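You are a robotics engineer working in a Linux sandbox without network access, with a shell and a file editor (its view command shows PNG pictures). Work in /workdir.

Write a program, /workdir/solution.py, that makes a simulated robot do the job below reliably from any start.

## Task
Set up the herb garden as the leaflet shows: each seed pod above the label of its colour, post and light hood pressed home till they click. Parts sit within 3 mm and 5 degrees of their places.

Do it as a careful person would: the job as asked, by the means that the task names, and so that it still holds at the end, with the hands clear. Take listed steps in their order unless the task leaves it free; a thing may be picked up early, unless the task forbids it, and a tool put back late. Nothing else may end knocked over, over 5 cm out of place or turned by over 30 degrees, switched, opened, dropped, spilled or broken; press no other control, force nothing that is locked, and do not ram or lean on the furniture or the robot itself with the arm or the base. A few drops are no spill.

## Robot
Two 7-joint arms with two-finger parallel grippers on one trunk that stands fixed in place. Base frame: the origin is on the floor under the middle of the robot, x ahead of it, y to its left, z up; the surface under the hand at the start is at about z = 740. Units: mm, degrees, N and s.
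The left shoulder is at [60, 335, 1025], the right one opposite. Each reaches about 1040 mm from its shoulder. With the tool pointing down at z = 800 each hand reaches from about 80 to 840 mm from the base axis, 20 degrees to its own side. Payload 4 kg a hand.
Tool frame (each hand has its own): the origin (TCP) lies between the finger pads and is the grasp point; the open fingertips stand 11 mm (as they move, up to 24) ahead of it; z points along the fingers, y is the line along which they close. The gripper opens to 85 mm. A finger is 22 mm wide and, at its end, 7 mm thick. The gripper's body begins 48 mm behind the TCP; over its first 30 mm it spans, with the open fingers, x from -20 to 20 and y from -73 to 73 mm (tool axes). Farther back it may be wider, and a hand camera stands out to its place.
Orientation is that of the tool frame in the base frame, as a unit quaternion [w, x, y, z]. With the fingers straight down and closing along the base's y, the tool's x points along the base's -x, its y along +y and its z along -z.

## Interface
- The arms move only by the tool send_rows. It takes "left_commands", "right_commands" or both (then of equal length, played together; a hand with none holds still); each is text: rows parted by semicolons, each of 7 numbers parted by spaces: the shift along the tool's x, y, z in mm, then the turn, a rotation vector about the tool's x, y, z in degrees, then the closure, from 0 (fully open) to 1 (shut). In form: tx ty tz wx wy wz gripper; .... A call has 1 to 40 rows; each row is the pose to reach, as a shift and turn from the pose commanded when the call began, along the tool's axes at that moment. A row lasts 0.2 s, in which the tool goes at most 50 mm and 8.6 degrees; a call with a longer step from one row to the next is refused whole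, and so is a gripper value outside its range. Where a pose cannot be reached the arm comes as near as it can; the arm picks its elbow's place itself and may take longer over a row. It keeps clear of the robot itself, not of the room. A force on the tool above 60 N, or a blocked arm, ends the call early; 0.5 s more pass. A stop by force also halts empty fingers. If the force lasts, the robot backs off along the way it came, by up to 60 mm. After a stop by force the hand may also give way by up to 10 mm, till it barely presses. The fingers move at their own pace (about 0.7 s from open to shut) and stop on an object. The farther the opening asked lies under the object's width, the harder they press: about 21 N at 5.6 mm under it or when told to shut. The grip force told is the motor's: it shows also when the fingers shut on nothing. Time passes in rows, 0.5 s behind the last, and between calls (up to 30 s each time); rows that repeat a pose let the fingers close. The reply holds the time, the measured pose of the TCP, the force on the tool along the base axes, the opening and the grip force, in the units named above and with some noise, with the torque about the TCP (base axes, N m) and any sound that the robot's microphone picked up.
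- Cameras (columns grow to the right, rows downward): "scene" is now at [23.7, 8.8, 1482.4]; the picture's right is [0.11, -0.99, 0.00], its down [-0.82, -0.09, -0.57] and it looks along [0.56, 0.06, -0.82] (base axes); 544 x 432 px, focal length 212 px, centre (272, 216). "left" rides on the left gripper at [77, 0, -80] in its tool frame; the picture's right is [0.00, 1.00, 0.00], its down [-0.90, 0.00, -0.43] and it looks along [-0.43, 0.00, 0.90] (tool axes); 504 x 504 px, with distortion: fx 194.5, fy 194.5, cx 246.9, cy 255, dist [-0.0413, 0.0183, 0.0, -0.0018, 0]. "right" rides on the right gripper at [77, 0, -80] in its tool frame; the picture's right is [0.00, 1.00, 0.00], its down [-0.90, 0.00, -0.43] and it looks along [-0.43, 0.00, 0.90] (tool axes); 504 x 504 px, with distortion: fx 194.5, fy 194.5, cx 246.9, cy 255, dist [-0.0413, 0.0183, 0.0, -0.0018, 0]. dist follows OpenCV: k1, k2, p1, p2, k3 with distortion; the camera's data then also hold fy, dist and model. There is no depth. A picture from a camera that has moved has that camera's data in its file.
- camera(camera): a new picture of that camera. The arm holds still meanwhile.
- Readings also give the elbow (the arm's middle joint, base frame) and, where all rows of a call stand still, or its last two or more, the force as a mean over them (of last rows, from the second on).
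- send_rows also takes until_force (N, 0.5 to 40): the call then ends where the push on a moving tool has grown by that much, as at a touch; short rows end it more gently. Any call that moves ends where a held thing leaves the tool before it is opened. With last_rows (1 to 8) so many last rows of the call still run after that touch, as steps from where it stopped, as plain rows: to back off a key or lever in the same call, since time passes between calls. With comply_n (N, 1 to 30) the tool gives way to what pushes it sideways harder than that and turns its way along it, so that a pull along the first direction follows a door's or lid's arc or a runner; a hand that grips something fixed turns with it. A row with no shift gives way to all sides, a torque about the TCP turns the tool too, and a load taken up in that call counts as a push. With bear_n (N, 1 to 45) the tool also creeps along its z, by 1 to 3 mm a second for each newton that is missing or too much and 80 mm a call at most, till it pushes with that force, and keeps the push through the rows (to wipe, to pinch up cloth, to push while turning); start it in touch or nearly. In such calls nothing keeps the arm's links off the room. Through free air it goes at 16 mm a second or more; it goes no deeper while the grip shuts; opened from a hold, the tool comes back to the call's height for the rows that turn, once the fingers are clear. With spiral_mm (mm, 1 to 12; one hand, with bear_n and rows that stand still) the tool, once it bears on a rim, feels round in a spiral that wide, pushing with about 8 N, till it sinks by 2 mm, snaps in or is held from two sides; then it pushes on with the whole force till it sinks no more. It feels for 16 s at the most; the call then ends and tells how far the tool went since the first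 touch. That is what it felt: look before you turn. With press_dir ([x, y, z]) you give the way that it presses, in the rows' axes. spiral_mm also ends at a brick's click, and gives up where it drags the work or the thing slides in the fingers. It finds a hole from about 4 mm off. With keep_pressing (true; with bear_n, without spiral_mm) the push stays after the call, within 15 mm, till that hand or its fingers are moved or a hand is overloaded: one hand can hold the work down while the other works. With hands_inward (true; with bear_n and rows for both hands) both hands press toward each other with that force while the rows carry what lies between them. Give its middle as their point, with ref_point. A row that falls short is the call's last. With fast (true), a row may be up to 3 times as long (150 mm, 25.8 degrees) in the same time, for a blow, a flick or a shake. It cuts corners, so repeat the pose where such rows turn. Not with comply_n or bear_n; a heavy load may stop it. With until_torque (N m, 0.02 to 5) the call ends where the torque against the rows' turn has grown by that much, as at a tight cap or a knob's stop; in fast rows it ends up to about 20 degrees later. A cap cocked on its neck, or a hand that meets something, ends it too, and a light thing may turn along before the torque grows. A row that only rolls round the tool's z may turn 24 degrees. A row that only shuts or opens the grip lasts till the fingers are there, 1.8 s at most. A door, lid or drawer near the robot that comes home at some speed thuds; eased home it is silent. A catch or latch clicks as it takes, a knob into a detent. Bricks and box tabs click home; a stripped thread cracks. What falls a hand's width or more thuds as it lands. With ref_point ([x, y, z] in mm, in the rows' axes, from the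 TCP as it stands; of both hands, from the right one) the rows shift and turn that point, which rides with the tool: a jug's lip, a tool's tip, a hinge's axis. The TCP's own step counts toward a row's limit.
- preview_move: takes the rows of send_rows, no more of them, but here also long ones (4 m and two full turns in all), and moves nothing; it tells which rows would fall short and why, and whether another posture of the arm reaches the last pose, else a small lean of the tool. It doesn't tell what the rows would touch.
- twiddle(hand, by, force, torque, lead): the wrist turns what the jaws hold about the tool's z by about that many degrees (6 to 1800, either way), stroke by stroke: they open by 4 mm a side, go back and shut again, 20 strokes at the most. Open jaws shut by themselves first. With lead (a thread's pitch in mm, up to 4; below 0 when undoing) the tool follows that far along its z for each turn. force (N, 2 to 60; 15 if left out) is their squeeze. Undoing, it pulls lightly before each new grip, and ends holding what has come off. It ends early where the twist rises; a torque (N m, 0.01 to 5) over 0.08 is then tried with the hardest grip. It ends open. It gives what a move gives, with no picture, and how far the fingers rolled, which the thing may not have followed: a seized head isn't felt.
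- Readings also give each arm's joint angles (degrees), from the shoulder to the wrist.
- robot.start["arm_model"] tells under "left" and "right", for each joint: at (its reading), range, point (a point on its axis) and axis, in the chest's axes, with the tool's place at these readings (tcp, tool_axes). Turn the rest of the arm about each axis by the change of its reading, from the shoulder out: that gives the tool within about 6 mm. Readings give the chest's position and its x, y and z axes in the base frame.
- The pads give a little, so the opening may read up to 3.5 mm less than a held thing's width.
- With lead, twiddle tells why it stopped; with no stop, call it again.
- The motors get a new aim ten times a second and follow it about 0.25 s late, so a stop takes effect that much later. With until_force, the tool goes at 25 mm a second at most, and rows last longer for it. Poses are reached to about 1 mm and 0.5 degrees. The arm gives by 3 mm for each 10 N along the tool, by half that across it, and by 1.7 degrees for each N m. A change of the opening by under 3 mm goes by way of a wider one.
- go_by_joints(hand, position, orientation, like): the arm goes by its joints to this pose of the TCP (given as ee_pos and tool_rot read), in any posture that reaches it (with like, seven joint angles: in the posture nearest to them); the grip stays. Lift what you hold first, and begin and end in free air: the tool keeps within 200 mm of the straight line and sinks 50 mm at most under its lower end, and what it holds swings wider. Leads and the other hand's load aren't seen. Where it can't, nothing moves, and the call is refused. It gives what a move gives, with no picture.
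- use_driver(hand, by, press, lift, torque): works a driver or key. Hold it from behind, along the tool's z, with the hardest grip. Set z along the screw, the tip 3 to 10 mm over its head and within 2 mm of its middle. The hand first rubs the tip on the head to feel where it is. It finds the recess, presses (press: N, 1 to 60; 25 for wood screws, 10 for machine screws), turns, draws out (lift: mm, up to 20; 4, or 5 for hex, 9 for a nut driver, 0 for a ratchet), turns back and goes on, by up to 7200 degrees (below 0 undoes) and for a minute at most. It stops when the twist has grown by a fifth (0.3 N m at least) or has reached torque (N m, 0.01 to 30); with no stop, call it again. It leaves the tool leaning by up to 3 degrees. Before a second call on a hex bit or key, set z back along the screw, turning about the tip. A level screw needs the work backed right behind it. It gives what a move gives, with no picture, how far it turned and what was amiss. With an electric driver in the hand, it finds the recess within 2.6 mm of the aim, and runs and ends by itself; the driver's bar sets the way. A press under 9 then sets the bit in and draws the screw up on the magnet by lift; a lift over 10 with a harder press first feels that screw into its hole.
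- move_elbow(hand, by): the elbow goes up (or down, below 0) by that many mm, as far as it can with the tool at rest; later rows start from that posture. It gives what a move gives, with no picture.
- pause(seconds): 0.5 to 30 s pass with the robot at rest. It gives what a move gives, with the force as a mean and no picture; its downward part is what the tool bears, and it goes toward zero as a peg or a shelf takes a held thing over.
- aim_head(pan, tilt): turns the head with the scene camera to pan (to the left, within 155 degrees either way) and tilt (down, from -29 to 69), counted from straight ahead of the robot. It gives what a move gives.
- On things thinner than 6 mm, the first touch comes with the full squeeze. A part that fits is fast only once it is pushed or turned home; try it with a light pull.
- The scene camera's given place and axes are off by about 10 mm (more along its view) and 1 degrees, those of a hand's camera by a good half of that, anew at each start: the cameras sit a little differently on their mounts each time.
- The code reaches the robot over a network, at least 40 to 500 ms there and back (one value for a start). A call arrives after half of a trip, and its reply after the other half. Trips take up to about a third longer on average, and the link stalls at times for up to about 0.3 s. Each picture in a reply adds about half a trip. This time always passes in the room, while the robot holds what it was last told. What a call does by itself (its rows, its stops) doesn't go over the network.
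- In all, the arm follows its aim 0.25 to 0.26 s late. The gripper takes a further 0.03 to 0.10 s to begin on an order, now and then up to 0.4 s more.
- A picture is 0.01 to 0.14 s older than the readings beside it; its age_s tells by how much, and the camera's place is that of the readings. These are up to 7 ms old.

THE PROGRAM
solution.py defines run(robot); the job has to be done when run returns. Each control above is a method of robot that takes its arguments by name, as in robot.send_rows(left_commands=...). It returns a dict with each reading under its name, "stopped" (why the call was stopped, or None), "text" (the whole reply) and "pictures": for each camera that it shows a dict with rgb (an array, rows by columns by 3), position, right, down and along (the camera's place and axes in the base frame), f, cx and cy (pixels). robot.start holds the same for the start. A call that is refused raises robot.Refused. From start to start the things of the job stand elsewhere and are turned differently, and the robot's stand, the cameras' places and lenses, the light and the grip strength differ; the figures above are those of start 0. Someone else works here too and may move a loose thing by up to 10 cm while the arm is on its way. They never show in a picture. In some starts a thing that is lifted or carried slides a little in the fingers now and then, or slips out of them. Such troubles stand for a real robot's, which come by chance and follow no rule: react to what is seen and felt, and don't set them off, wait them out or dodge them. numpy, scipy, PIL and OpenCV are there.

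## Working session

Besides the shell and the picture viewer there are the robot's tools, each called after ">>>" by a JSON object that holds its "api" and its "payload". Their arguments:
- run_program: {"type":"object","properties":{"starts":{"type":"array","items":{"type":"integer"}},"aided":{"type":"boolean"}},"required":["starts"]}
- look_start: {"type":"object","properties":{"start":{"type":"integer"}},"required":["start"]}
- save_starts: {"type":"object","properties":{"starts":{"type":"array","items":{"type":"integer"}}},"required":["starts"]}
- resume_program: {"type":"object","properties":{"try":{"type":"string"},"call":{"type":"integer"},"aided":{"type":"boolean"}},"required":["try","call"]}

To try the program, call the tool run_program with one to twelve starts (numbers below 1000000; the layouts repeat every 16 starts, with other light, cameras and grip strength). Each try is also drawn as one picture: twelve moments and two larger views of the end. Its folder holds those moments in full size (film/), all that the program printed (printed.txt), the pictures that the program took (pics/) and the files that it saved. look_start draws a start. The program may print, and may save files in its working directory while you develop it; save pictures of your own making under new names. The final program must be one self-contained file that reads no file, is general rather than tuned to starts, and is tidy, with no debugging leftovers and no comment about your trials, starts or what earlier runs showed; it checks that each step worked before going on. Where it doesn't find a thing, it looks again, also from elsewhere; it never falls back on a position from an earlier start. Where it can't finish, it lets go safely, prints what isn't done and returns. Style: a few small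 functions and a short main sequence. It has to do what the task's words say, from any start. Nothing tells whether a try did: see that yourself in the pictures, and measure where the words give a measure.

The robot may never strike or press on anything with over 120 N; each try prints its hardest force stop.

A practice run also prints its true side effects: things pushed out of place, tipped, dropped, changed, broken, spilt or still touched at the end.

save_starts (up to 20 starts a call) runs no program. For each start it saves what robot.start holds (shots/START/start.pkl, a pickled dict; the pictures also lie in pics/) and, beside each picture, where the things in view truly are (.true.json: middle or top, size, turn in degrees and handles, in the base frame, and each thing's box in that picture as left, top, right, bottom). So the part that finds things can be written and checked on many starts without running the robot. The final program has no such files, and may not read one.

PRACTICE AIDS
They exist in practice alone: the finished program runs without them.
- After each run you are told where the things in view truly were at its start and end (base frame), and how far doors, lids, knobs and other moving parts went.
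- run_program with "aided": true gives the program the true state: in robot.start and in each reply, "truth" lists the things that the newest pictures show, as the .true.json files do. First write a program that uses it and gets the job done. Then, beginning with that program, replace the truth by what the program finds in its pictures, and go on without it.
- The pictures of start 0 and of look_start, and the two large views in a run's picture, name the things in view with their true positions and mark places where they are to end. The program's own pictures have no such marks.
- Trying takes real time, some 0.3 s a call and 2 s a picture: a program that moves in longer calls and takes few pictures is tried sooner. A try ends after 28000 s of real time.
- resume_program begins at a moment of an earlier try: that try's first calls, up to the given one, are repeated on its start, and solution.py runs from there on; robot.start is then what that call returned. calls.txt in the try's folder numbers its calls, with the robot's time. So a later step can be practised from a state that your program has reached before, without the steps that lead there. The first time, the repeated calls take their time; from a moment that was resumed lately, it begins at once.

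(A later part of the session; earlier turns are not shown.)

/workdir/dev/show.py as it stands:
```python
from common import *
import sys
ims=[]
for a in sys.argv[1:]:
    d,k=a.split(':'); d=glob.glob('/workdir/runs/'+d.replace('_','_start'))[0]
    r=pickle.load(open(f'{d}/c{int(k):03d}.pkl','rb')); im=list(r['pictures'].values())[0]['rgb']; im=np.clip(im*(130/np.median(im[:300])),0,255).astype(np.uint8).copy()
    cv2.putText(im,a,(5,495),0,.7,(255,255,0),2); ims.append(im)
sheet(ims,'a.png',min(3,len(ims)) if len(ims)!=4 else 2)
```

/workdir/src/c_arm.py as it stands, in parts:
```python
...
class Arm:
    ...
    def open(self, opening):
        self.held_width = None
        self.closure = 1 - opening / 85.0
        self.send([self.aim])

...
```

```bash
cd /workdir; head -c 5000 runs/018_start74/log.txt; echo; echo ------; head -c 2500 runs/018_start74/spy.txt; grep -l "left the tool" runs/01[1-7]*/spy.txt
```

```text
    20 calibrate deck [0.93 0.78] d [ -5.  -12.1   0. ] -1.7 err [ 1.  -1.8  0.1 -0.2  0. ]
    20 calibrate deck [0.93 0.77 0.91] d [-0.   0.2  0. ] -0.0 err [ 1.  -1.6  0.1 -0.2  0. ]
    20 calibrate deck [0.91 0.76 0.91 0.91 0.91 0.93 0.92 0.95 0.91 0.91 0.88] d [-0.2  0.1  0. ] 0.0 err [ 0.8 -1.4  0.1 -0.2  0. ]
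survey 20 ('green', 'blue', 'red', 'yellow') [473.1  24.7] -132 [('deck', 712, 9, 745, 0), ('hood', 595, 430, 752, 0), ('post', 687, -217, 831, 0), ('green', 650, 209, 764, 0), ('blue', 387, 211, 764, 0), ('red', 666, 277, 764, 0), ('yellow', 806, 357, 764, 0), ('pot', 572, 209, 759, 0), ('pot', 510, 250, 759, 0), ('pot', 360, 275, 759, 0), ('pot', 726, 222, 760, 0), ('dome', 564, -251, 758, 0), ('dome', 569, -367, 759, 0), ('dome', 453, -228, 758, 0), ('dome', 719, -307, 759, 0)] [[4.5, 1.1, 13.9, 0.6, -0.2, 0.5], [-3.7, 8.3, 11.7, 0.0, 0.0, 0.1]]
STEP ('deck', 0, 0) call 20
  plan 0.52 right [712.   9.] [44. 20.] [ 3. 20.] w 22
    24 measure deck [0.91] d [-0.8  1.4  0. ] -0.1 err [ 0.1  0.   0.1 -0.3  0. ]
    26 measure deck [0.76] d [0.4 0.2 0.1] 0.1 err [ 0.5  0.3  0.1 -0.2  0. ]
    28 measure deck [0.79] d [ 0.3 -0.3  0.1] -0.0 err [ 0.8 -0.   0.2 -0.2  0. ]
    31 find_garden_again tank [0.92] d [ 0.8 -0.  -0. ] -0.2 err [ 1.1 -1.5 -0.  -0.6  0. ]
    33 find_garden_again tank [0.89] d [ 0.3 -0.1  0. ] 0.1 err [ 1.4 -1.6  0.  -0.5  0. ]
    36 find_garden_again tank [0.92] d [ 0.3 -0.4 -0. ] -0.1 err [ 1.7 -2.  -0.  -0.6  0. ]
    39 find_garden_again tank [0.87] d [ 0.3 -0.3 -0. ] -0.2 err [ 0.9 -1.4 -0.  -0.7  0. ]
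    42 find_garden_again tank [0.92] d [0.4 0.1 0. ] 0.0 err [ 1.3 -2.3  0.  -0.7  0. ]
    45 find_garden_again tank [0.88] d [ 0.  -0.9  0. ] -0.1 err [ 1.4 -2.2  0.   0.2  0. ]
    48 find_garden_again tank [0.89] d [ 0.2 -0.2 -0. ] 0.1 err [ 1.6 -1.4 -0.   0.3  0. ]
    51 find_garden_again tank [0.88] d [ 0.2  0.1 -0. ] -0.1 err [ 1.8 -1.4 -0.   0.2  0. ]
    54 find_garden_again tank [0.89] d [ 0.  -1.5  0. ] 0.3 err [ 0.8 -1.9  0.  -0.5  0. ]
    57 find_garden_again tank [0.91] d [-0.   0.1 -0. ] -0.0 err [ 0.8 -1.8 -0.  -0.5  0. ]
    60 find_garden_again tank [0.9] d [ 0.3  0.2 -0. ] -0.3 err [ 1.1 -1.6 -0.  -0.8  0. ]
    63 find_garden_again tank [0.87] d [0.8 0.5 0. ] 0.2 err [ 0.9 -2.1  0.  -0.6  0. ]
    66 find_garden_again tank [0.85] d [-1.1 -0.8 -0. ] -0.1 err [ 0.8 -1.9 -0.  -0.7  0. ]
! TROUBLE advance the deck does not go in call 74
    94 find_garden tank [0.74] d [-1.  -0.2 -0. ] 0.1 err [-0.2 -2.  -0.  -0.6  0. ]
! tilted [] found [] missing {}
survey 94 ('green', 'blue', 'red', 'yellow') [474.5  21.1] -133 [('deck', 712, 9, 745, 0), ('hood', 595, 429, 752, 0), ('post', 687, -217, 831, 0), ('green', 649, 209, 763, 0), ('blue', 387, 210, 764, 0), ('red', 666, 277, 763, 0), ('yellow', 806, 356, 763, 0), ('pot', 509, 250, 759, 0), ('pot', 572, 209, 759, 0), ('pot', 725, 222, 759, 0), ('pot', 360, 274, 759, 0), ('dome', 564, -251, 759, 0), ('dome', 452, -229, 758, 0), ('dome', 718, -307, 759, 0), ('dome', 568, -367, 759, 0)] [[4.5, 1.1, 13.9, 0.6, -0.2, 0.5], [-3.7, 8.3, 11.7, 0.0, 0.0, 0.1]]
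STEP ('deck', 0, 0) call 94
  plan 0.52 right [712.   9.] [44. 20.] [ 2. 20.] w 22
    98 measure deck [0.93] d [-0.6  1.3  0. ] -0.1 err [ 0.2 -0.6  0.  -0.3  0. ]
    100 measure deck [0.71] d [0.4 1.  0.1] 0.1 err [ 0.6  0.4  0.1 -0.2  0. ]
    102 measure deck [0.75] d [ 0.1 -0.   0.1] 0.0 err [ 0.7  0.4  0.2 -0.2  0. ]
! TROUBLE advance it slipped out of the fingers call 103
    123 find_garden tank [0.79] d [-0.1  0.1 -0. ] 0.2 err [-0.3 -1.9 -0.  -0.4  0. ]
! tilted [] found [] missing {}
survey 123 ('green', 'blue', 'red', 'yellow') [474.4  21.2] -132 [('deck', 713, 8, 745, 0), ('hood', 595, 430, 752, 0), ('post', 687, -217, 831, 0), ('green', 650, 209, 764, 0), ('blue', 387, 210, 764, 0), ('red', 666, 277, 764, 0), ('yellow', 806, 356, 764, 0), ('pot', 510, 250, 759, 0), ('pot', 572, 209, 759, 0), ('pot', 360, 274, 760, 0), ('pot', 725, 222, 759, 0), ('dome', 564, -251, 759, 0), ('dome', 569, -367, 759, 0), ('dome', 452, -229, 758, 0), ('dome', 718, -306, 759, 0)] [[4.5, 1.1, 13.9, 0.6, -0.2, 0.5], [-3.7, 8.3, 11.7, 0.0, 0.0, 0.1]]
STEP ('deck', 0, 0) call 123
  plan 0.51 right [713.   8.] [44. 20.] [ 3. 20.] w 22
    127 measure deck [0.92] d [-0.4  1.3  0. ] -0.1 err [ 0.3 -0.8  0.  -0.6  0. ]
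    129 measure deck [0.78] d [0.1 0.7 0.1] 0.0 err [ 0.4 -0.1  0.1 -0.6  0. ]
    131 measure deck [0.79] d [ 0.8 -1.   0.1] 0.0 err [ 0.3 -0.   0.2 -0.5  0. ]
    134 find_garden_again tank [0.85] d [ 0.9 -0.1 -0. ] -0.2 err [ 0.6 -2.1 -0.  -0.6  0. ]
    136 find_garden_again tank [0.89] d [ 0.  0. -0.] -0.2 err [ 0.6 -2.1 -0.  -0.8  0. ]
    139 find_garden_again tank [0.92] d [ 0.8 -0.2  0. ] -0.0 err [ 1.4 -1.4  0.  -0.8  0. ]
    142 find_garden_again tank [0.92] d [-0.1  0.  -0. ] 0.0 err [ 1.3 -1.4 -0.  -0.8  0. ]
  in 0.3 n 3 call 143
    146 shows_seated deck [0.95] d [0.3 0.1 0.5] -0.1 err [ 0.4 -1.   0.5  0.1  0.1]
STEP ('pot', -112.0, 0) call 146
  
------
1 go_b swing 9.2 left [329.8, 399.6, 1029.8] w 85.1 F [-0.2, 0.0, 0.5] [-13, -2, 2, 112, 0, 70, 15]  
2 send open 10.0 right [376.5, 3.4, 1091.1] w 85.3 F [0.2, 0.1, -0.2] [47, 20, 1, 73, 0, 86, 134]  
3 go_b swing 17.1 right [520.4, -39.7, 1009.6] w 85.3 F [0.0, -0.3, -0.4] [32, 27, 1, 79, -2, 64, 10]  
5 go_b swing 21.6 right [599.8, -130.0, 1010.2] w 85.3 F [0.5, -0.6, 0.6] [27, 32, 0, 71, 13, 69, -61]  
7 go_b swing 24.9 right [639.9, -270.3, 1010.7] w 85.3 F [0.5, 0.7, -0.2] [7, 26, -1, 83, 7, 52, -17]  
9 go_b swing 27.2 right [399.9, -300.0, 1010.4] w 85.3 F [0.4, -1.0, 0.3] [7, 4, 0, 110, 2, 62, -28]  
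11 go_b swing 30.4 right [329.8, -400.2, 1029.9] w 85.3 F [-0.1, 0.3, -0.2] [-4, -3, 10, 112, 1, 70, 14]  
12 send open 31.2 left [329.9, 399.5, 1029.8] w 85.1 F [-0.8, 0.8, -0.3] [-13, -2, 2, 112, 0, 70, 14]  
13 go_b swing 33.6 left [520.1, 99.0, 1009.4] w 85.1 F [0.4, 0.5, 0.3] [23, 24, -1, 84, -5, 63, 28]  
15 go_b swing 36.4 left [700.3, 330.4, 1009.2] w 85.1 F [1.4, 1.1, -1.0] [1, 30, 0, 78, 3, 47, -8]  
17 go_b swing 40.5 left [560.1, 400.2, 1010.1] w 85.1 F [0.2, 0.5, -0.8] [-2, 25, 2, 81, 9, 70, -70]  
19 go_b swing 44.9 left [379.8, 249.5, 1010.1] w 85.1 F [0.6, 0.2, -0.5] [11, 2, -3, 112, 0, 61, -4]  
21 go_b swing 75.4 left [329.3, 400.7, 1030.0] w 85.1 F [-0.3, -1.0, 0.3] [-4, -3, 11, 112, 0, 70, 15]  
22 go_b swing 79.0 right [681.1, -8.9, 1010.0] w 85.3 F [0.2, -0.5, -0.3] [24, 43, -1, 53, -7, 65, 21]  
23 send come_over 81.8 right [708.8, 3.8, 828.7] w 33.6 F [-0.3, -0.2, -0.2] [24, 56, -2, 61, -7, 44, 24]  
25 send pick 85.1 right [707.2, 6.9, 778.6] w 33.6 F [0.5, -0.1, -0.5] [24, 60, -2, 63, -7, 39, 24]  
27 send shut 86.5 right [707.2, 7.0, 779.1] w 21.8 F [-0.6, -1.4, 0.7] [24, 60, -2, 63, -7, 39, 24]  
29 send pick 88.0 right [706.3, 6.7, 828.4] w 21.8 F [0.1, 1.3, -0.1] [24, 56, -1, 61, -8, 44, 24]  
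30 send carry 92.7 right [467.2, 24.6, 881.7] w 21.8 F [-0.1, -0.3, -1.1] [69, 35, 30, 100, -5, 35, -39]  
32 send insert 94.1 right [469.1, 25.0, 857.0] w 21.8 F [-0.2, 0.3, -1.9] [68, 37, 29, 101, -6, 31, -39]  
34 send insert 96.5 right [469.4, 25.7, 851.9] w 21.8 F [-0.9, 0.2, 0.1] [68, 38, 29, 101, -6, 30, -40] stopped in row 8 (right hand): the force on the tool changed by as muc 
35 send insert 97.5 right [468.8, 25.3, 856.1] w 21.8 F [-0.9, -0.7, -1.8] [68, 37, 29, 101, -6, 31, -40]  
37 send insert 100.4 right [469.0, 25.0, 847.1] w 21.8 F [-1.0, 0.1, 0.2] [68, 38, 29, 101, -6, 30, -39] stopped in row 10 (right hand): the runs/011_start17/spy.txt
runs/012_start41/spy.txt
runs/012_start42/spy.txt
runs/013_start48/spy.txt
runs/013_start50/spy.txt
runs/017_start64/spy.txt
```

```bash
cd /workdir; for f in runs/01[1-8]*/log.txt; do grep -H -B0 "slipped" $f | cut -c1-120; done; grep -h -B2 "left the tool" runs/01[1-8]*/spy.txt | cut -c1-200
```

```text
runs/011_start17/log.txt:  TROUBLE it slipped out of the fingers call 313
runs/012_start41/log.txt:  ! TROUBLE it slipped out of the fingers call 133
runs/012_start42/log.txt:  ! TROUBLE it slipped out of the fingers call 152
runs/013_start48/log.txt:! TROUBLE advance it slipped out of the fingers call 29
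runs/013_start50/log.txt:! TROUBLE advance it slipped out of the fingers call 907
runs/018_start74/log.txt:! TROUBLE advance it slipped out of the fingers call 103
311 send_rows 481.7 right [567.1, -238.2, 775.3] w 42.5 36.5 F [0.1, -0.3, -0.1] [10, 46, -1, 92, 1, 42, 7]  
312 send_rows 484.6 right [567.5, -235.6, 1009.3] w 42.5 36.4 F [0.0, -0.2, -0.3] [10, 30, -2, 73, 1, 77, 7]  
313 go_by_joints 487.0 right [523.3, -1.5, 1010.2] w 0.0 29.0 F [-0.4, 2.0, -0.1] [35, 38, 0, 59, 0, 83, -21] stopped (right hand): the held thing left the tool; the commanded pose is now the measured
--
131 send_rows 275.1 left [799.7, 242.7, 887.1] w 26.4 25.7 F [1.0, -1.2, 0.6] [3, 76, 4, 1, -12, 97, -120]  E [-1.1 -0.7 -9.7] 
132 send_rows 277.6 left [733.6, 252.9, 1002.1] w 26.4 26.0 F [0.6, 0.0, 0.1] [3, 53, 3, 32, -11, 90, -118]  E [-2.7  1.5 -7.9] 
133 go_by_joints 280.5 left [720.2, 227.6, 1001.2] w 0.0 20.9 F [-0.1, -0.2, -0.2] [4, 53, 0, 31, -10, 93, -104] stopped (left hand): the held thing left the tool; the commanded pose  E  ['heard: thud
--
150 send_rows 279.4 left [665.8, 279.1, 847.3] w 26.5 26.2 F [0.1, 0.3, 0.9] [5, 50, 0, 65, 0, 64, -6]  E [0.8 0.1 0.3] 
151 send_rows 281.8 left [665.2, 278.8, 1009.7] w 26.5 25.3 F [0.5, 0.4, -0.5] [5, 44, 0, 47, 0, 88, -6]  E [ 0.2 -0.2 -0.3] 
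152 go_by_joints 284.8 left [589.3, 123.8, 1012.2] w 0.1 15.2 F [-0.8, -1.2, -1.6] [22, 37, 1, 60, 0, 83, 30] stopped (left hand): the held thing left the tool; the commanded pose  E  ['heard: thud, t
--
27 send shut 84.2 right [719.2, -4.2, 778.6] w 21.7 F [-0.6, 0.5, 0.1] [22, 61, -2, 61, -9, 40, 28]  
29 send pick 85.8 right [719.7, -4.6, 829.5] w 0.0 F [0.2, 0.4, 0.4] [22, 57, -1, 59, -9, 46, 27]  
30 send rise 86.7 right [719.7, -4.5, 829.2] w 0.0 F [-0.3, -0.4, 0.4] [22, 57, -1, 59, -9, 46, 27] stopped in row 1 (right hand): the held thing left the tool; the comma 
--
174 send shut 410.5 left [692.8, 266.3, 796.7] w 26.4 F [-0.3, 0.0, -0.6] [5, 52, 0, 75, -2, 44, 10]  
176 send pick 412.6 left [692.4, 264.8, 846.8] w 26.4 F [-0.4, 0.3, 0.8] [5, 48, 0, 72, -2, 50, 9]  
177 send carry 416.0 left [565.6, 106.7, 849.0] w 0.0 F [-1.1, -1.3, 0.5] [22, 38, -2, 92, 1, 40, 0] stopped in row 13 (left hand): the held thing left the tool; the comma 
--
905 send shut 1888.3 right [696.4, -207.6, 916.4] w 17.9 F [0.5, -0.1, 0.5] [6, 50, 1, 53, -11, 74, -102]  
907 send pick 1890.4 right [696.0, -207.6, 967.1] w 0.0 F [-0.5, -0.8, 0.3] [7, 49, 1, 46, -11, 82, -104]  
908 send rise 1891.4 right [695.8, -207.7, 966.7] w 0.0 F [-0.3, 0.4, -0.7] [7, 49, 1, 46, -11, 82, -104] stopped in row 1 (right hand): the held thing left the tool; the comma 
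--
27 send shut 93.4 right [719.8, -5.9, 779.6] w 22.1 F [-0.4, -0.6, 0.7] [20, 63, -3, 56, -13, 47, 47]  
29 send pick 95.7 right [719.6, -5.0, 828.1] w 22.1 F [0.3, 0.0, -0.1] [20, 59, -3, 54, -12, 52, 45]  
30 send carry 98.3 right [645.4, -0.6, 874.9] w 0.0 F [0.0, -0.1, 0.1] [22, 47, -4, 70, -13, 48, 47] stopped in row 9 (right hand): the held thing left the tool; the comma 
--
217 send shut 505.3 left [366.8, -112.9, 776.1] w 41.3 F [-0.8, 0.1, 0.2] [55, 48, -1, 86, 1, 46, -8]  
219 send pick 507.4 left [366.9, -113.2, 826.3] w 41.3 F [0.0, 0.3, 0.6] [55, 44, -1, 84, 1, 52, -8]  
220 send carry 511.1 left [466.4, 29.6, 875.7] w 0.0 F [-0.2, 0.1, -0.1] [34, 36, -3, 89, 2, 55, 13] stopped in row 14 (left hand): the held thing left the tool; the comma 
--
101 send shut 228.8 right [707.6, 7.8, 779.4] w 21.6 F [-1.2, -0.2, 0.4] [24, 60, -3, 63, -7, 39, 24]  
103 send pick 230.5 right [707.5, 6.6, 829.1] w 0.1 F [-0.6, -0.8, -0.4] [24, 56, -1, 61, -9, 44, 25]  
104 send rise 231.3 right [707.7, 6.6, 829.2] w 0.1 F [0.3, 0.5, 1.3] [24, 56, -1, 61, -9, 44, 25] stopped in row 1 (right hand): the held thing left the tool; the comma 
```

```bash
cd /workdir; grep -n -E "aside|plan|TROUBLE|tilted" runs/018_start68/log.txt | sed -n 1,14p | cut -c1-260; grep -m3 -B3 REFUSED runs/018_start68/spy.txt | cut -c1-300; echo; grep -n -E "aside|TROUBLE" runs/018_start72/log.txt | head -8| cut -c1-200;  grep -m2 -B22 REFUSED runs/018_start72/spy.txt | cut -c1-200
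```

```text
6:  plan 0.64 right [718.  -0.] [61. 20.] [82. 20.] w 22
15:  plan 0.13 left [424. 239.] [ 17. -10.] [ -8. -10.] w 41
20:! TROUBLE advance DROP at [423. 232. 858.] call 52
22:! tilted [('net pot', [373.0, 223.0, 759.0], -102.0, 83)] found [('pot', [373.0, 222.0, 760.0], 81)] missing {}
25:! aside pot call 73
26:  plan 1.31 right [391. 216.] [-19.  71.] [-15. -10.] w 41
27:! TROUBLE advance the arm found no way there call 79
29:! tilted [('net pot', [373.0, 223.0, 759.0], -102.0, 83)] found [('pot', [373.0, 223.0, 760.0], 81)] missing {}
32:! aside pot call 98
33:  plan 1.3 right [391. 216.] [-20.  71.] [-15. -10.] w 41
34:! TROUBLE advance the arm found no way there call 104
36:! tilted [('net pot', [373.0, 223.0, 759.0], -102.0, 83)] found [('pot', [373.0, 223.0, 760.0], 81)] missing {}
39:! aside pot call 123
40:  plan 1.34 right [391. 217.] [-18.  71.] [-15. -10.] w 41
70 go_b swing 185.5 left [545.0, 380.1, 1009.7] w 85.3 F [0.2, -0.3, -0.2] [1, 22, 2, 87, 8, 65, -57]  
72 go_b swing 190.5 left [365.0, 230.1, 1010.3] w 85.3 F [0.1, -0.8, 0.0] [13, 1, -5, 113, 0, 61, 8]  
74 go_b swing 223.5 left [330.5, 400.1, 1029.9] w 85.3 F [0.3, 0.0, 0.2] [-3, -3, 11, 112, 1, 70, 14]  
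75 go_by_joints REFUSED it found no way there; nothing moved
76 go_b swing 227.1 right [339.6, -84.3, 1020.4] w 85.4 F [0.5, 0.1, -0.3] [36, 4, -5, 108, 0, 58, 0]  
77 go_by_joints REFUSED it found no way there; nothing moved
78 go_b swing 229.6 right [344.1, 73.1, 1014.9] w 85.4 F [-0.7, 0.4, -0.2] [53, 20, -2, 89, 1, 61, 0]  
79 go_by_joints REFUSED it found no way there; nothing moved

20:! TROUBLE advance DROP at [581. 179. 836.] call 48
25:! aside pot call 69
32:! aside pot call 82
40:! TROUBLE advance the arm found no way there call 100
41:! TROUBLE advance the arm found no way there call 103
42:! TROUBLE advance the arm found no way there call 106
43:! TROUBLE advance the arm found no way there call 109
44:! TROUBLE advance the arm found no way there call 112
70 go_b swing 211.0 left [550.1, 126.6, 1010.0] w 85.0 F [-0.3, 0.9, -0.2] [10, 29, -2, 77, -19, 71, 87]  
71 send come_over 213.7 left [548.1, 124.5, 825.0] w 52.8 F [-0.7, -0.5, -0.6] [9, 42, -5, 93, -23, 45, 97]  
73 send pick 217.6 left [550.3, 125.6, 774.6] w 52.8 F [0.0, -0.1, 0.6] [8, 48, -6, 93, -23, 39, 100]  
75 send shut 220.1 left [550.5, 125.7, 774.9] w 39.9 F [-0.2, 0.4, -0.1] [8, 48, -6, 93, -23, 39, 100]  
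77 send pick 222.4 left [550.8, 125.4, 825.2] w 39.9 F [0.2, 0.1, -0.3] [8, 43, -6, 92, -21, 46, 97]  
78 send carry 225.5 left [565.5, 145.6, 820.1] w 39.9 F [-0.2, -0.1, 0.3] [11, 39, 1, 100, -30, 34, 81]  
79 send set_down 227.0 left [566.5, 146.2, 782.1] w 39.9 F [0.1, -0.1, 0.5] [10, 44, -2, 100, -32, 28, 84]  
80 send set_down 230.1 left [565.9, 145.4, 774.5] w 39.9 F [-0.1, -0.6, 0.9] [9, 45, -2, 101, -32, 27, 84] stopped in row 11 (left hand): the force on the tool changed by as muc 
81 send open 231.9 left [565.9, 145.4, 774.5] w 53.0 F [0.3, 0.2, -0.1] [9, 45, -2, 101, -32, 27, 84]  
82 send let_go 233.5 left [565.4, 146.2, 830.9] w 53.0 F [-0.4, -0.6, 0.1] [11, 38, 0, 99, -29, 35, 79]  
83 send rise 237.9 left [565.9, 146.0, 1010.1] w 53.0 F [0.4, 0.7, 0.2] [15, 25, 6, 84, -22, 62, 66]  
84 go_b swing 240.5 left [568.1, 138.4, 1009.6] w 53.0 F [-0.8, 0.3, 0.1] [24, 40, 0, 56, 8, 92, 45]  
85 send come_over 243.2 left [568.4, 138.4, 826.5] w 53.0 F [-1.4, 1.1, 0.0] [24, 49, -1, 73, 9, 66, 41]  
87 send pick 247.1 left [569.9, 136.9, 774.8] w 53.0 F [-0.5, 0.8, 0.7] [25, 54, 0, 74, 9, 60, 38]  
89 send shut 249.3 left [570.0, 136.9, 775.1] w 40.0 F [0.5, 0.0, -1.1] [25, 54, 0, 74, 9, 60, 38]  
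91 send pick 251.4 left [569.3, 137.5, 825.0] w 40.0 F [-0.6, 0.1, -0.1] [24, 50, 0, 73, 8, 66, 38]  
92 send carry 259.5 left [466.3, -264.5, 808.8] w 40.0 F [-0.7, 0.3, -0.3] [92, 87, 47, 41, 23, 70, -106]  
93 send set_down 261.0 left [466.0, -263.9, 771.6] w 40.0 F [-0.1, 0.2, 0.6] [92, 90, 47, 38, 23, 71, -108]  
94 send set_down 263.5 left [465.8, -265.3, 767.2] w 40.0 F [-1.2, -0.6, 0.2] [91, 91, 47, 37, 23, 71, -108] stopped in row 8 (left hand): the force on the tool changed by as much 
95 send open 264.8 left [466.2, -264.9, 767.1] w 52.2 F [-0.2, 0.5, 0.5] [91, 91, 47, 37, 23, 71, -108]  
96 send let_go 266.5 left [465.0, -263.8, 822.4] w 52.2 F [1.2, -0.4, 0.8] [93, 85, 47, 42, 24, 70, -106]  
97 send rise 269.3 left [466.5, -261.9, 1003.2] w 52.2 F [1.3, 6.6, -12.3] [95, 70, 50, 46, 28, 73, -94]  
98 go_by_joints REFUSED it found no way there; nothing moved
99 go_by_joints REFUSED it found no way there; nothing moved
```

```bash
cd /workdir; grep -n -B8 "met something" runs/018_start78/log.txt | head -24| cut -c1-220; grep -B5 -A4 -m1 "carry.*stopped" runs/018_start78/spy.txt | cut -c1-230; echo; grep -B7 -m2 "get round" runs/018_start76/log.txt | cut -c1-200; grep "pick.*stopped" runs/018_start76/spy.txt | cut -c1-200 | head -4
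```

```text
194-survey 402 ('green', 'blue', 'red', 'yellow') [545.4  83.8] -90 [('hood', 581, 523, 752, 0), ('post', 660, -258, 831, 0), ('yellow', 677, 156, 753, 89), ('dome', 366, -4, 758, 0), ('dome', 635, -160, 759, 0), ('dome'
195-STEP ('yellow', 112.0, 0) call 402
196-! aside yellow call 402
197-  plan 3.02 left [661. 139.] [ 48. -10.] [-90.  80.] w 26.5
198-    405 is_as_thought yellow [0.86] d [ 0.   1.1 -0. ] 0.0 err [-0.1  2.1  0.2 -0.  -0. ]
199-    405 measure yellow [0.86] d [0.  0.1 0. ] 0.0 err [-0.   2.2  0.2 -0.  -0. ]
200-    407 measure yellow [0.85] d [ 0.1 -0.1  0. ] -0.0 err [ 0.   2.1  0.2 -0.  -0. ]
201-    409 measure yellow [0.64] d [-2.7  1.   0. ] -0.0 err [ 0.2  1.3  0.2 -0.   1. ]
202:! TROUBLE advance the hand met something on its way call 411
--
205-survey 432 ('green', 'blue', 'red', 'yellow') [545.2  83.9] -90 [('hood', 581, 523, 752, 0), ('post', 660, -258, 831, 0), ('yellow', 338, 400, 753, 89), ('dome', 635, -160, 758, 0), ('dome', 365, -4, 758, 0), ('dome'
206-STEP ('yellow', 112.0, 0) call 432
207-! aside yellow call 432
208-  plan 0.92 left [314. 398.] [  5. -20.] [-90.  70.] w 26.5
209-    435 is_as_thought yellow [0.9] d [ 0.8  0.5 -0. ] -0.0 err [ 0.6  0.5  0.2  0.  -0. ]
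210-    435 measure yellow [0.9] d [ 0.  0. -0.] 0.0 err [ 0.6  0.5  0.2  0.  -0. ]
211-    437 measure yellow [0.85] d [ 0.9  0.2 -0. ] 0.0 err [ 1.5  0.8  0.2  0.  -0. ]
212-    439 measure yellow [0.69] d [-1.3  1.4 -0. ] -0.0 err [ 1.2  1.5  0.2  0.  -0. ]
213:! TROUBLE advance the hand met something on its way call 441
--
216-survey 462 ('green', 'blue', 'red', 'yellow') [545.2  83.8] -90 [('hood', 581, 523, 752, 0), ('post', 660, -258, 831, 0), ('yellow', 341, 402, 753, 89), ('dome', 366, -4, 758, 0), ('dome', 757, -213, 758, 0), ('dome'
217-STEP ('yellow', 112.0, 0) call 462
218-! aside yellow call 462
219-  plan 0.92 left [318. 399.] [  5. -20.] [-90.  70.] w 26.5
403 go_b swing 1044.8 left [660.5, 177.1, 1010.1] w 85.1 F [0.6, -0.5, -0.1] [10, 53, 2, 31, -10, 102, -58]  
404 send come_over 1047.5 left [688.6, 168.7, 821.0] w 38.8 F [-0.3, 0.5, -0.2] [10, 63, 0, 44, -9, 79, -56]  
406 send pick 1051.3 left [689.5, 171.4, 769.5] w 38.8 F [0.2, -0.3, -0.3] [10, 66, 0, 46, -9, 73, -55]  
408 send shut 1053.1 left [689.6, 171.3, 769.7] w 26.3 F [-0.5, -0.3, 0.5] [10, 66, 0, 46, -9, 73, -55]  
410 send pick 1054.8 left [689.6, 170.2, 820.9] w 26.3 F [0.7, 0.5, -0.1] [10, 63, 0, 44, -9, 79, -56]  
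411 send carry 1061.6 left [661.6, 246.1, 845.8] w 26.3 F [4.1, -14.6, 14.5] [-44, 60, -54, 107, 42, 1, 24] stopped in row 29 (left hand): the arm was blocked (upper arm on somet 
412 send rise 1063.5 left [664.0, 260.1, 881.5] w 26.3 F [0.9, -4.2, 0.2] [-46, 56, -58, 105, 40, 7, 23] stopped in row 4 (left hand): the arm was blocked (upper arm on someth 
413 go_b swing 1068.7 left [330.0, 400.0, 1030.0] w 26.3 F [0.2, -0.4, 0.4] [-24, -2, -8, 112, -1, 70, 16]  
414 send open 1069.6 right [330.6, -398.6, 1029.6] w 85.3 F [0.7, 0.3, 0.2] [-3, -3, 11, 112, 1, 70, 14]  
415 go_b swing 1072.9 right [505.3, -20.0, 1009.9] w 85.3 F [0.4, -0.1, 0.2] [32, 27, -1, 79, -4, 65, 24]  

    406 is_as_thought dome [0.62] d [-0.2  0.3 -0. ] 0.0 err [ 2.8  2.5  0.5 -0.  -0. ]
STEP ('dome', -47.0, 0) call 406
! aside dome call 406
  plan 6.53 left [410.  80.] [ 70. -50.] [70. 40.] w 42
    410 is_as_thought dome [0.62] d [-0.4 -0.1 -0. ] -0.0 err [ 2.3  2.4  0.5 -0.  -0. ]
    410 measure dome [0.64] d [-0. -0. -0.] -0.0 err [ 2.3  2.4  0.5 -0.  -0. ]
    412 measure dome [0.46] d [-2.5 -4.5 -0. ] 0.0 err [-0.2 -2.1  0.5 -0.  -0. ]
! TROUBLE advance the fingers did not get round the dome call 412
--
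survey 433 ('green', 'blue', 'red', 'yellow') [611.6  34. ] -87 [('hood', 521, 487, 752, 0), ('post', 777, -194, 831, 0), ('dome', 408, 76, 758, 179), ('dome', 564, -188, 758, 0), ('dome', 410, -218, 
STEP ('dome', -47.0, 0) call 433
! aside dome call 433
  plan 6.53 left [408.  76.] [ 61. -50.] [70. 40.] w 42
    436 is_as_thought dome [0.67] d [ 2.2  2.9 -0. ] 0.0 err [ 3.2  2.3  0.5 -0.  -0. ]
    436 measure dome [0.68] d [-0.  0. -0.] 0.0 err [ 3.1  2.3  0.5 -0.  -0. ]
    438 measure dome [0.51] d [-3.8 -4.9 -0. ] -0.0 err [-0.7 -2.6  0.5 -0.  -0. ]
! TROUBLE advance the fingers did not get round the dome call 438
```

```bash
cd /workdir; cat > dev/t30.py <<'E'
import glob,re,collections,numpy as np
D=collections.defaultdict(list)
for f in glob.glob('/workdir/runs/018*/log.txt'):
    for l in open(f):
        m=re.match(r'\s+(\d+) shows_seated (\w+) \[([\d.]+)\s*\] d \[(.*?)\] \S+ ?(err \[(.*)\])?',l)
        if m:
            n=m[2] if m[2] not in('green','blue','red','yellow') else 'pod'
            e=np.array(m[6].split(),float) if m[6] else np.full(5,99.)
            good=abs(e[:3]).max()<4 and abs(e[4])<5
            D[n,good].append((float(m[3]),f[-10:-8]+':'+m[1]))
for k in sorted(D): v=sorted(D[k]); print(k,len(v),[x[0] for x in v] if k[1] else v[-8:])
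E
python3 dev/t30.py; cd dev; python3 show.py 018_76:410 018_76:412 018_74:$(grep "shows_seated pot" ../runs/018_start74/log.txt | awk '{print $1}' | head -1) >/dev/null; grep "shows_seated" ../runs/018_start74/log.txt ../runs/018_start77/log.txt| grep -E " -?[0-9]{2}\.[0-9]? *\]" | cut -c1-150
```

```text
('deck', np.True_) 8 [0.93, 0.94, 0.94, 0.94, 0.95, 0.95, 0.96, 0.97]
('dome', np.False_) 9 [(0.24, '77:334'), (0.27, '77:328'), (0.28, '77:326'), (0.29, '77:322'), (0.34, '77:338'), (0.35, '77:320'), (0.38, '77:340'), (0.62, '77:442')]
('dome', np.True_) 11 [0.75, 0.77, 0.78, 0.84, 0.86, 0.87, 0.88, 0.88, 0.9, 0.9, 0.92]
('hood', np.True_) 1 [0.73]
('pod', np.True_) 19 [0.76, 0.83, 0.83, 0.83, 0.83, 0.83, 0.83, 0.83, 0.83, 0.83, 0.83, 0.83, 0.84, 0.84, 0.85, 0.85, 0.85, 0.85, 0.86]
('post', np.False_) 4 [(0.17, '74:728'), (0.19, '74:655'), (0.31, '74:730'), (0.37, '74:657')]
('post', np.True_) 1 [0.67]
('pot', np.False_) 2 [(0.44, '74:268'), (0.56, '74:270')]
('pot', np.True_) 20 [0.86, 0.89, 0.9, 0.91, 0.91, 0.91, 0.91, 0.91, 0.91, 0.92, 0.92, 0.92, 0.92, 0.92, 0.92, 0.92, 0.92, 0.92, 0.93, 0.94]
../runs/018_start74/log.txt:    268 shows_seated pot [0.44] d [-3.2  3.   3.2] 0.0 err [  1.1   2.8 -14.8   0.  -17.9]
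../runs/018_start74/log.txt:    270 shows_seated pot [0.56] d [-2.9  2.5  1.7] -0.0 err [  1.    2.2 -16.3   0.  -17.8]
../runs/018_start74/log.txt:    655 shows_seated post [0.19] d [-3.2  3.3  0.1] 0.0 err [-97.3 222.7 106.1  24.9 -88. ]
../runs/018_start74/log.txt:    657 shows_seated post [0.37] d [-6.9  4.4 -0.1] 0.1 err [-96.3 223.7 105.6  24.9 -85.2]
../runs/018_start74/log.txt:    728 shows_seated post [0.17] d [-2.9  3.3  0.3] 0.0 err [-96.9 222.8 106.2  24.9 -87.8]
../runs/018_start74/log.txt:    730 shows_seated post [0.31] d [-3.5  2.1 -0.3] 0.1 err [-94.7 222.6 105.6  24.9 -86.7]
../runs/018_start77/log.txt:    320 shows_seated dome [0.35] d [ 1.6  0.1 -0.5] 0.0 err [ -4.3  -3.   -4.5  -0.  -14.9]
../runs/018_start77/log.txt:    322 shows_seated dome [0.29] d [1.2 1.7 0.9] -0.0 err [ -5.   -1.5  -3.1  -0.  -14.8]
../runs/018_start77/log.txt:    326 shows_seated dome [0.28] d [-0.   1.9  0.9] 0.0 err [ -8.2 -65.8  -3.1  -0.  -14.9]
../runs/018_start77/log.txt:    328 shows_seated dome [0.27] d [-0.6  0.5  0.6] 0.0 err [ -8.6 -67.1  -3.4  -0.  -14.9]
../runs/018_start77/log.txt:    332 shows_seated dome [0.23] d [-0.3  1.2  0.4] 0.0 err [ -11.5 -159.8   -3.6   -0.   -14.8]
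../runs/018_start77/log.txt:    334 shows_seated dome [0.24] d [-2.6  0.5  0.7] 0.0 err [ -13.7 -161.1   -3.3   -0.   -14.9]
../runs/018_start77/log.txt:    442 shows_seated dome [0.62] d [ 4.7  0.2 -0.9] -0.0 err [ -0.4   2.7  -5.   -0.  -14.5]
```

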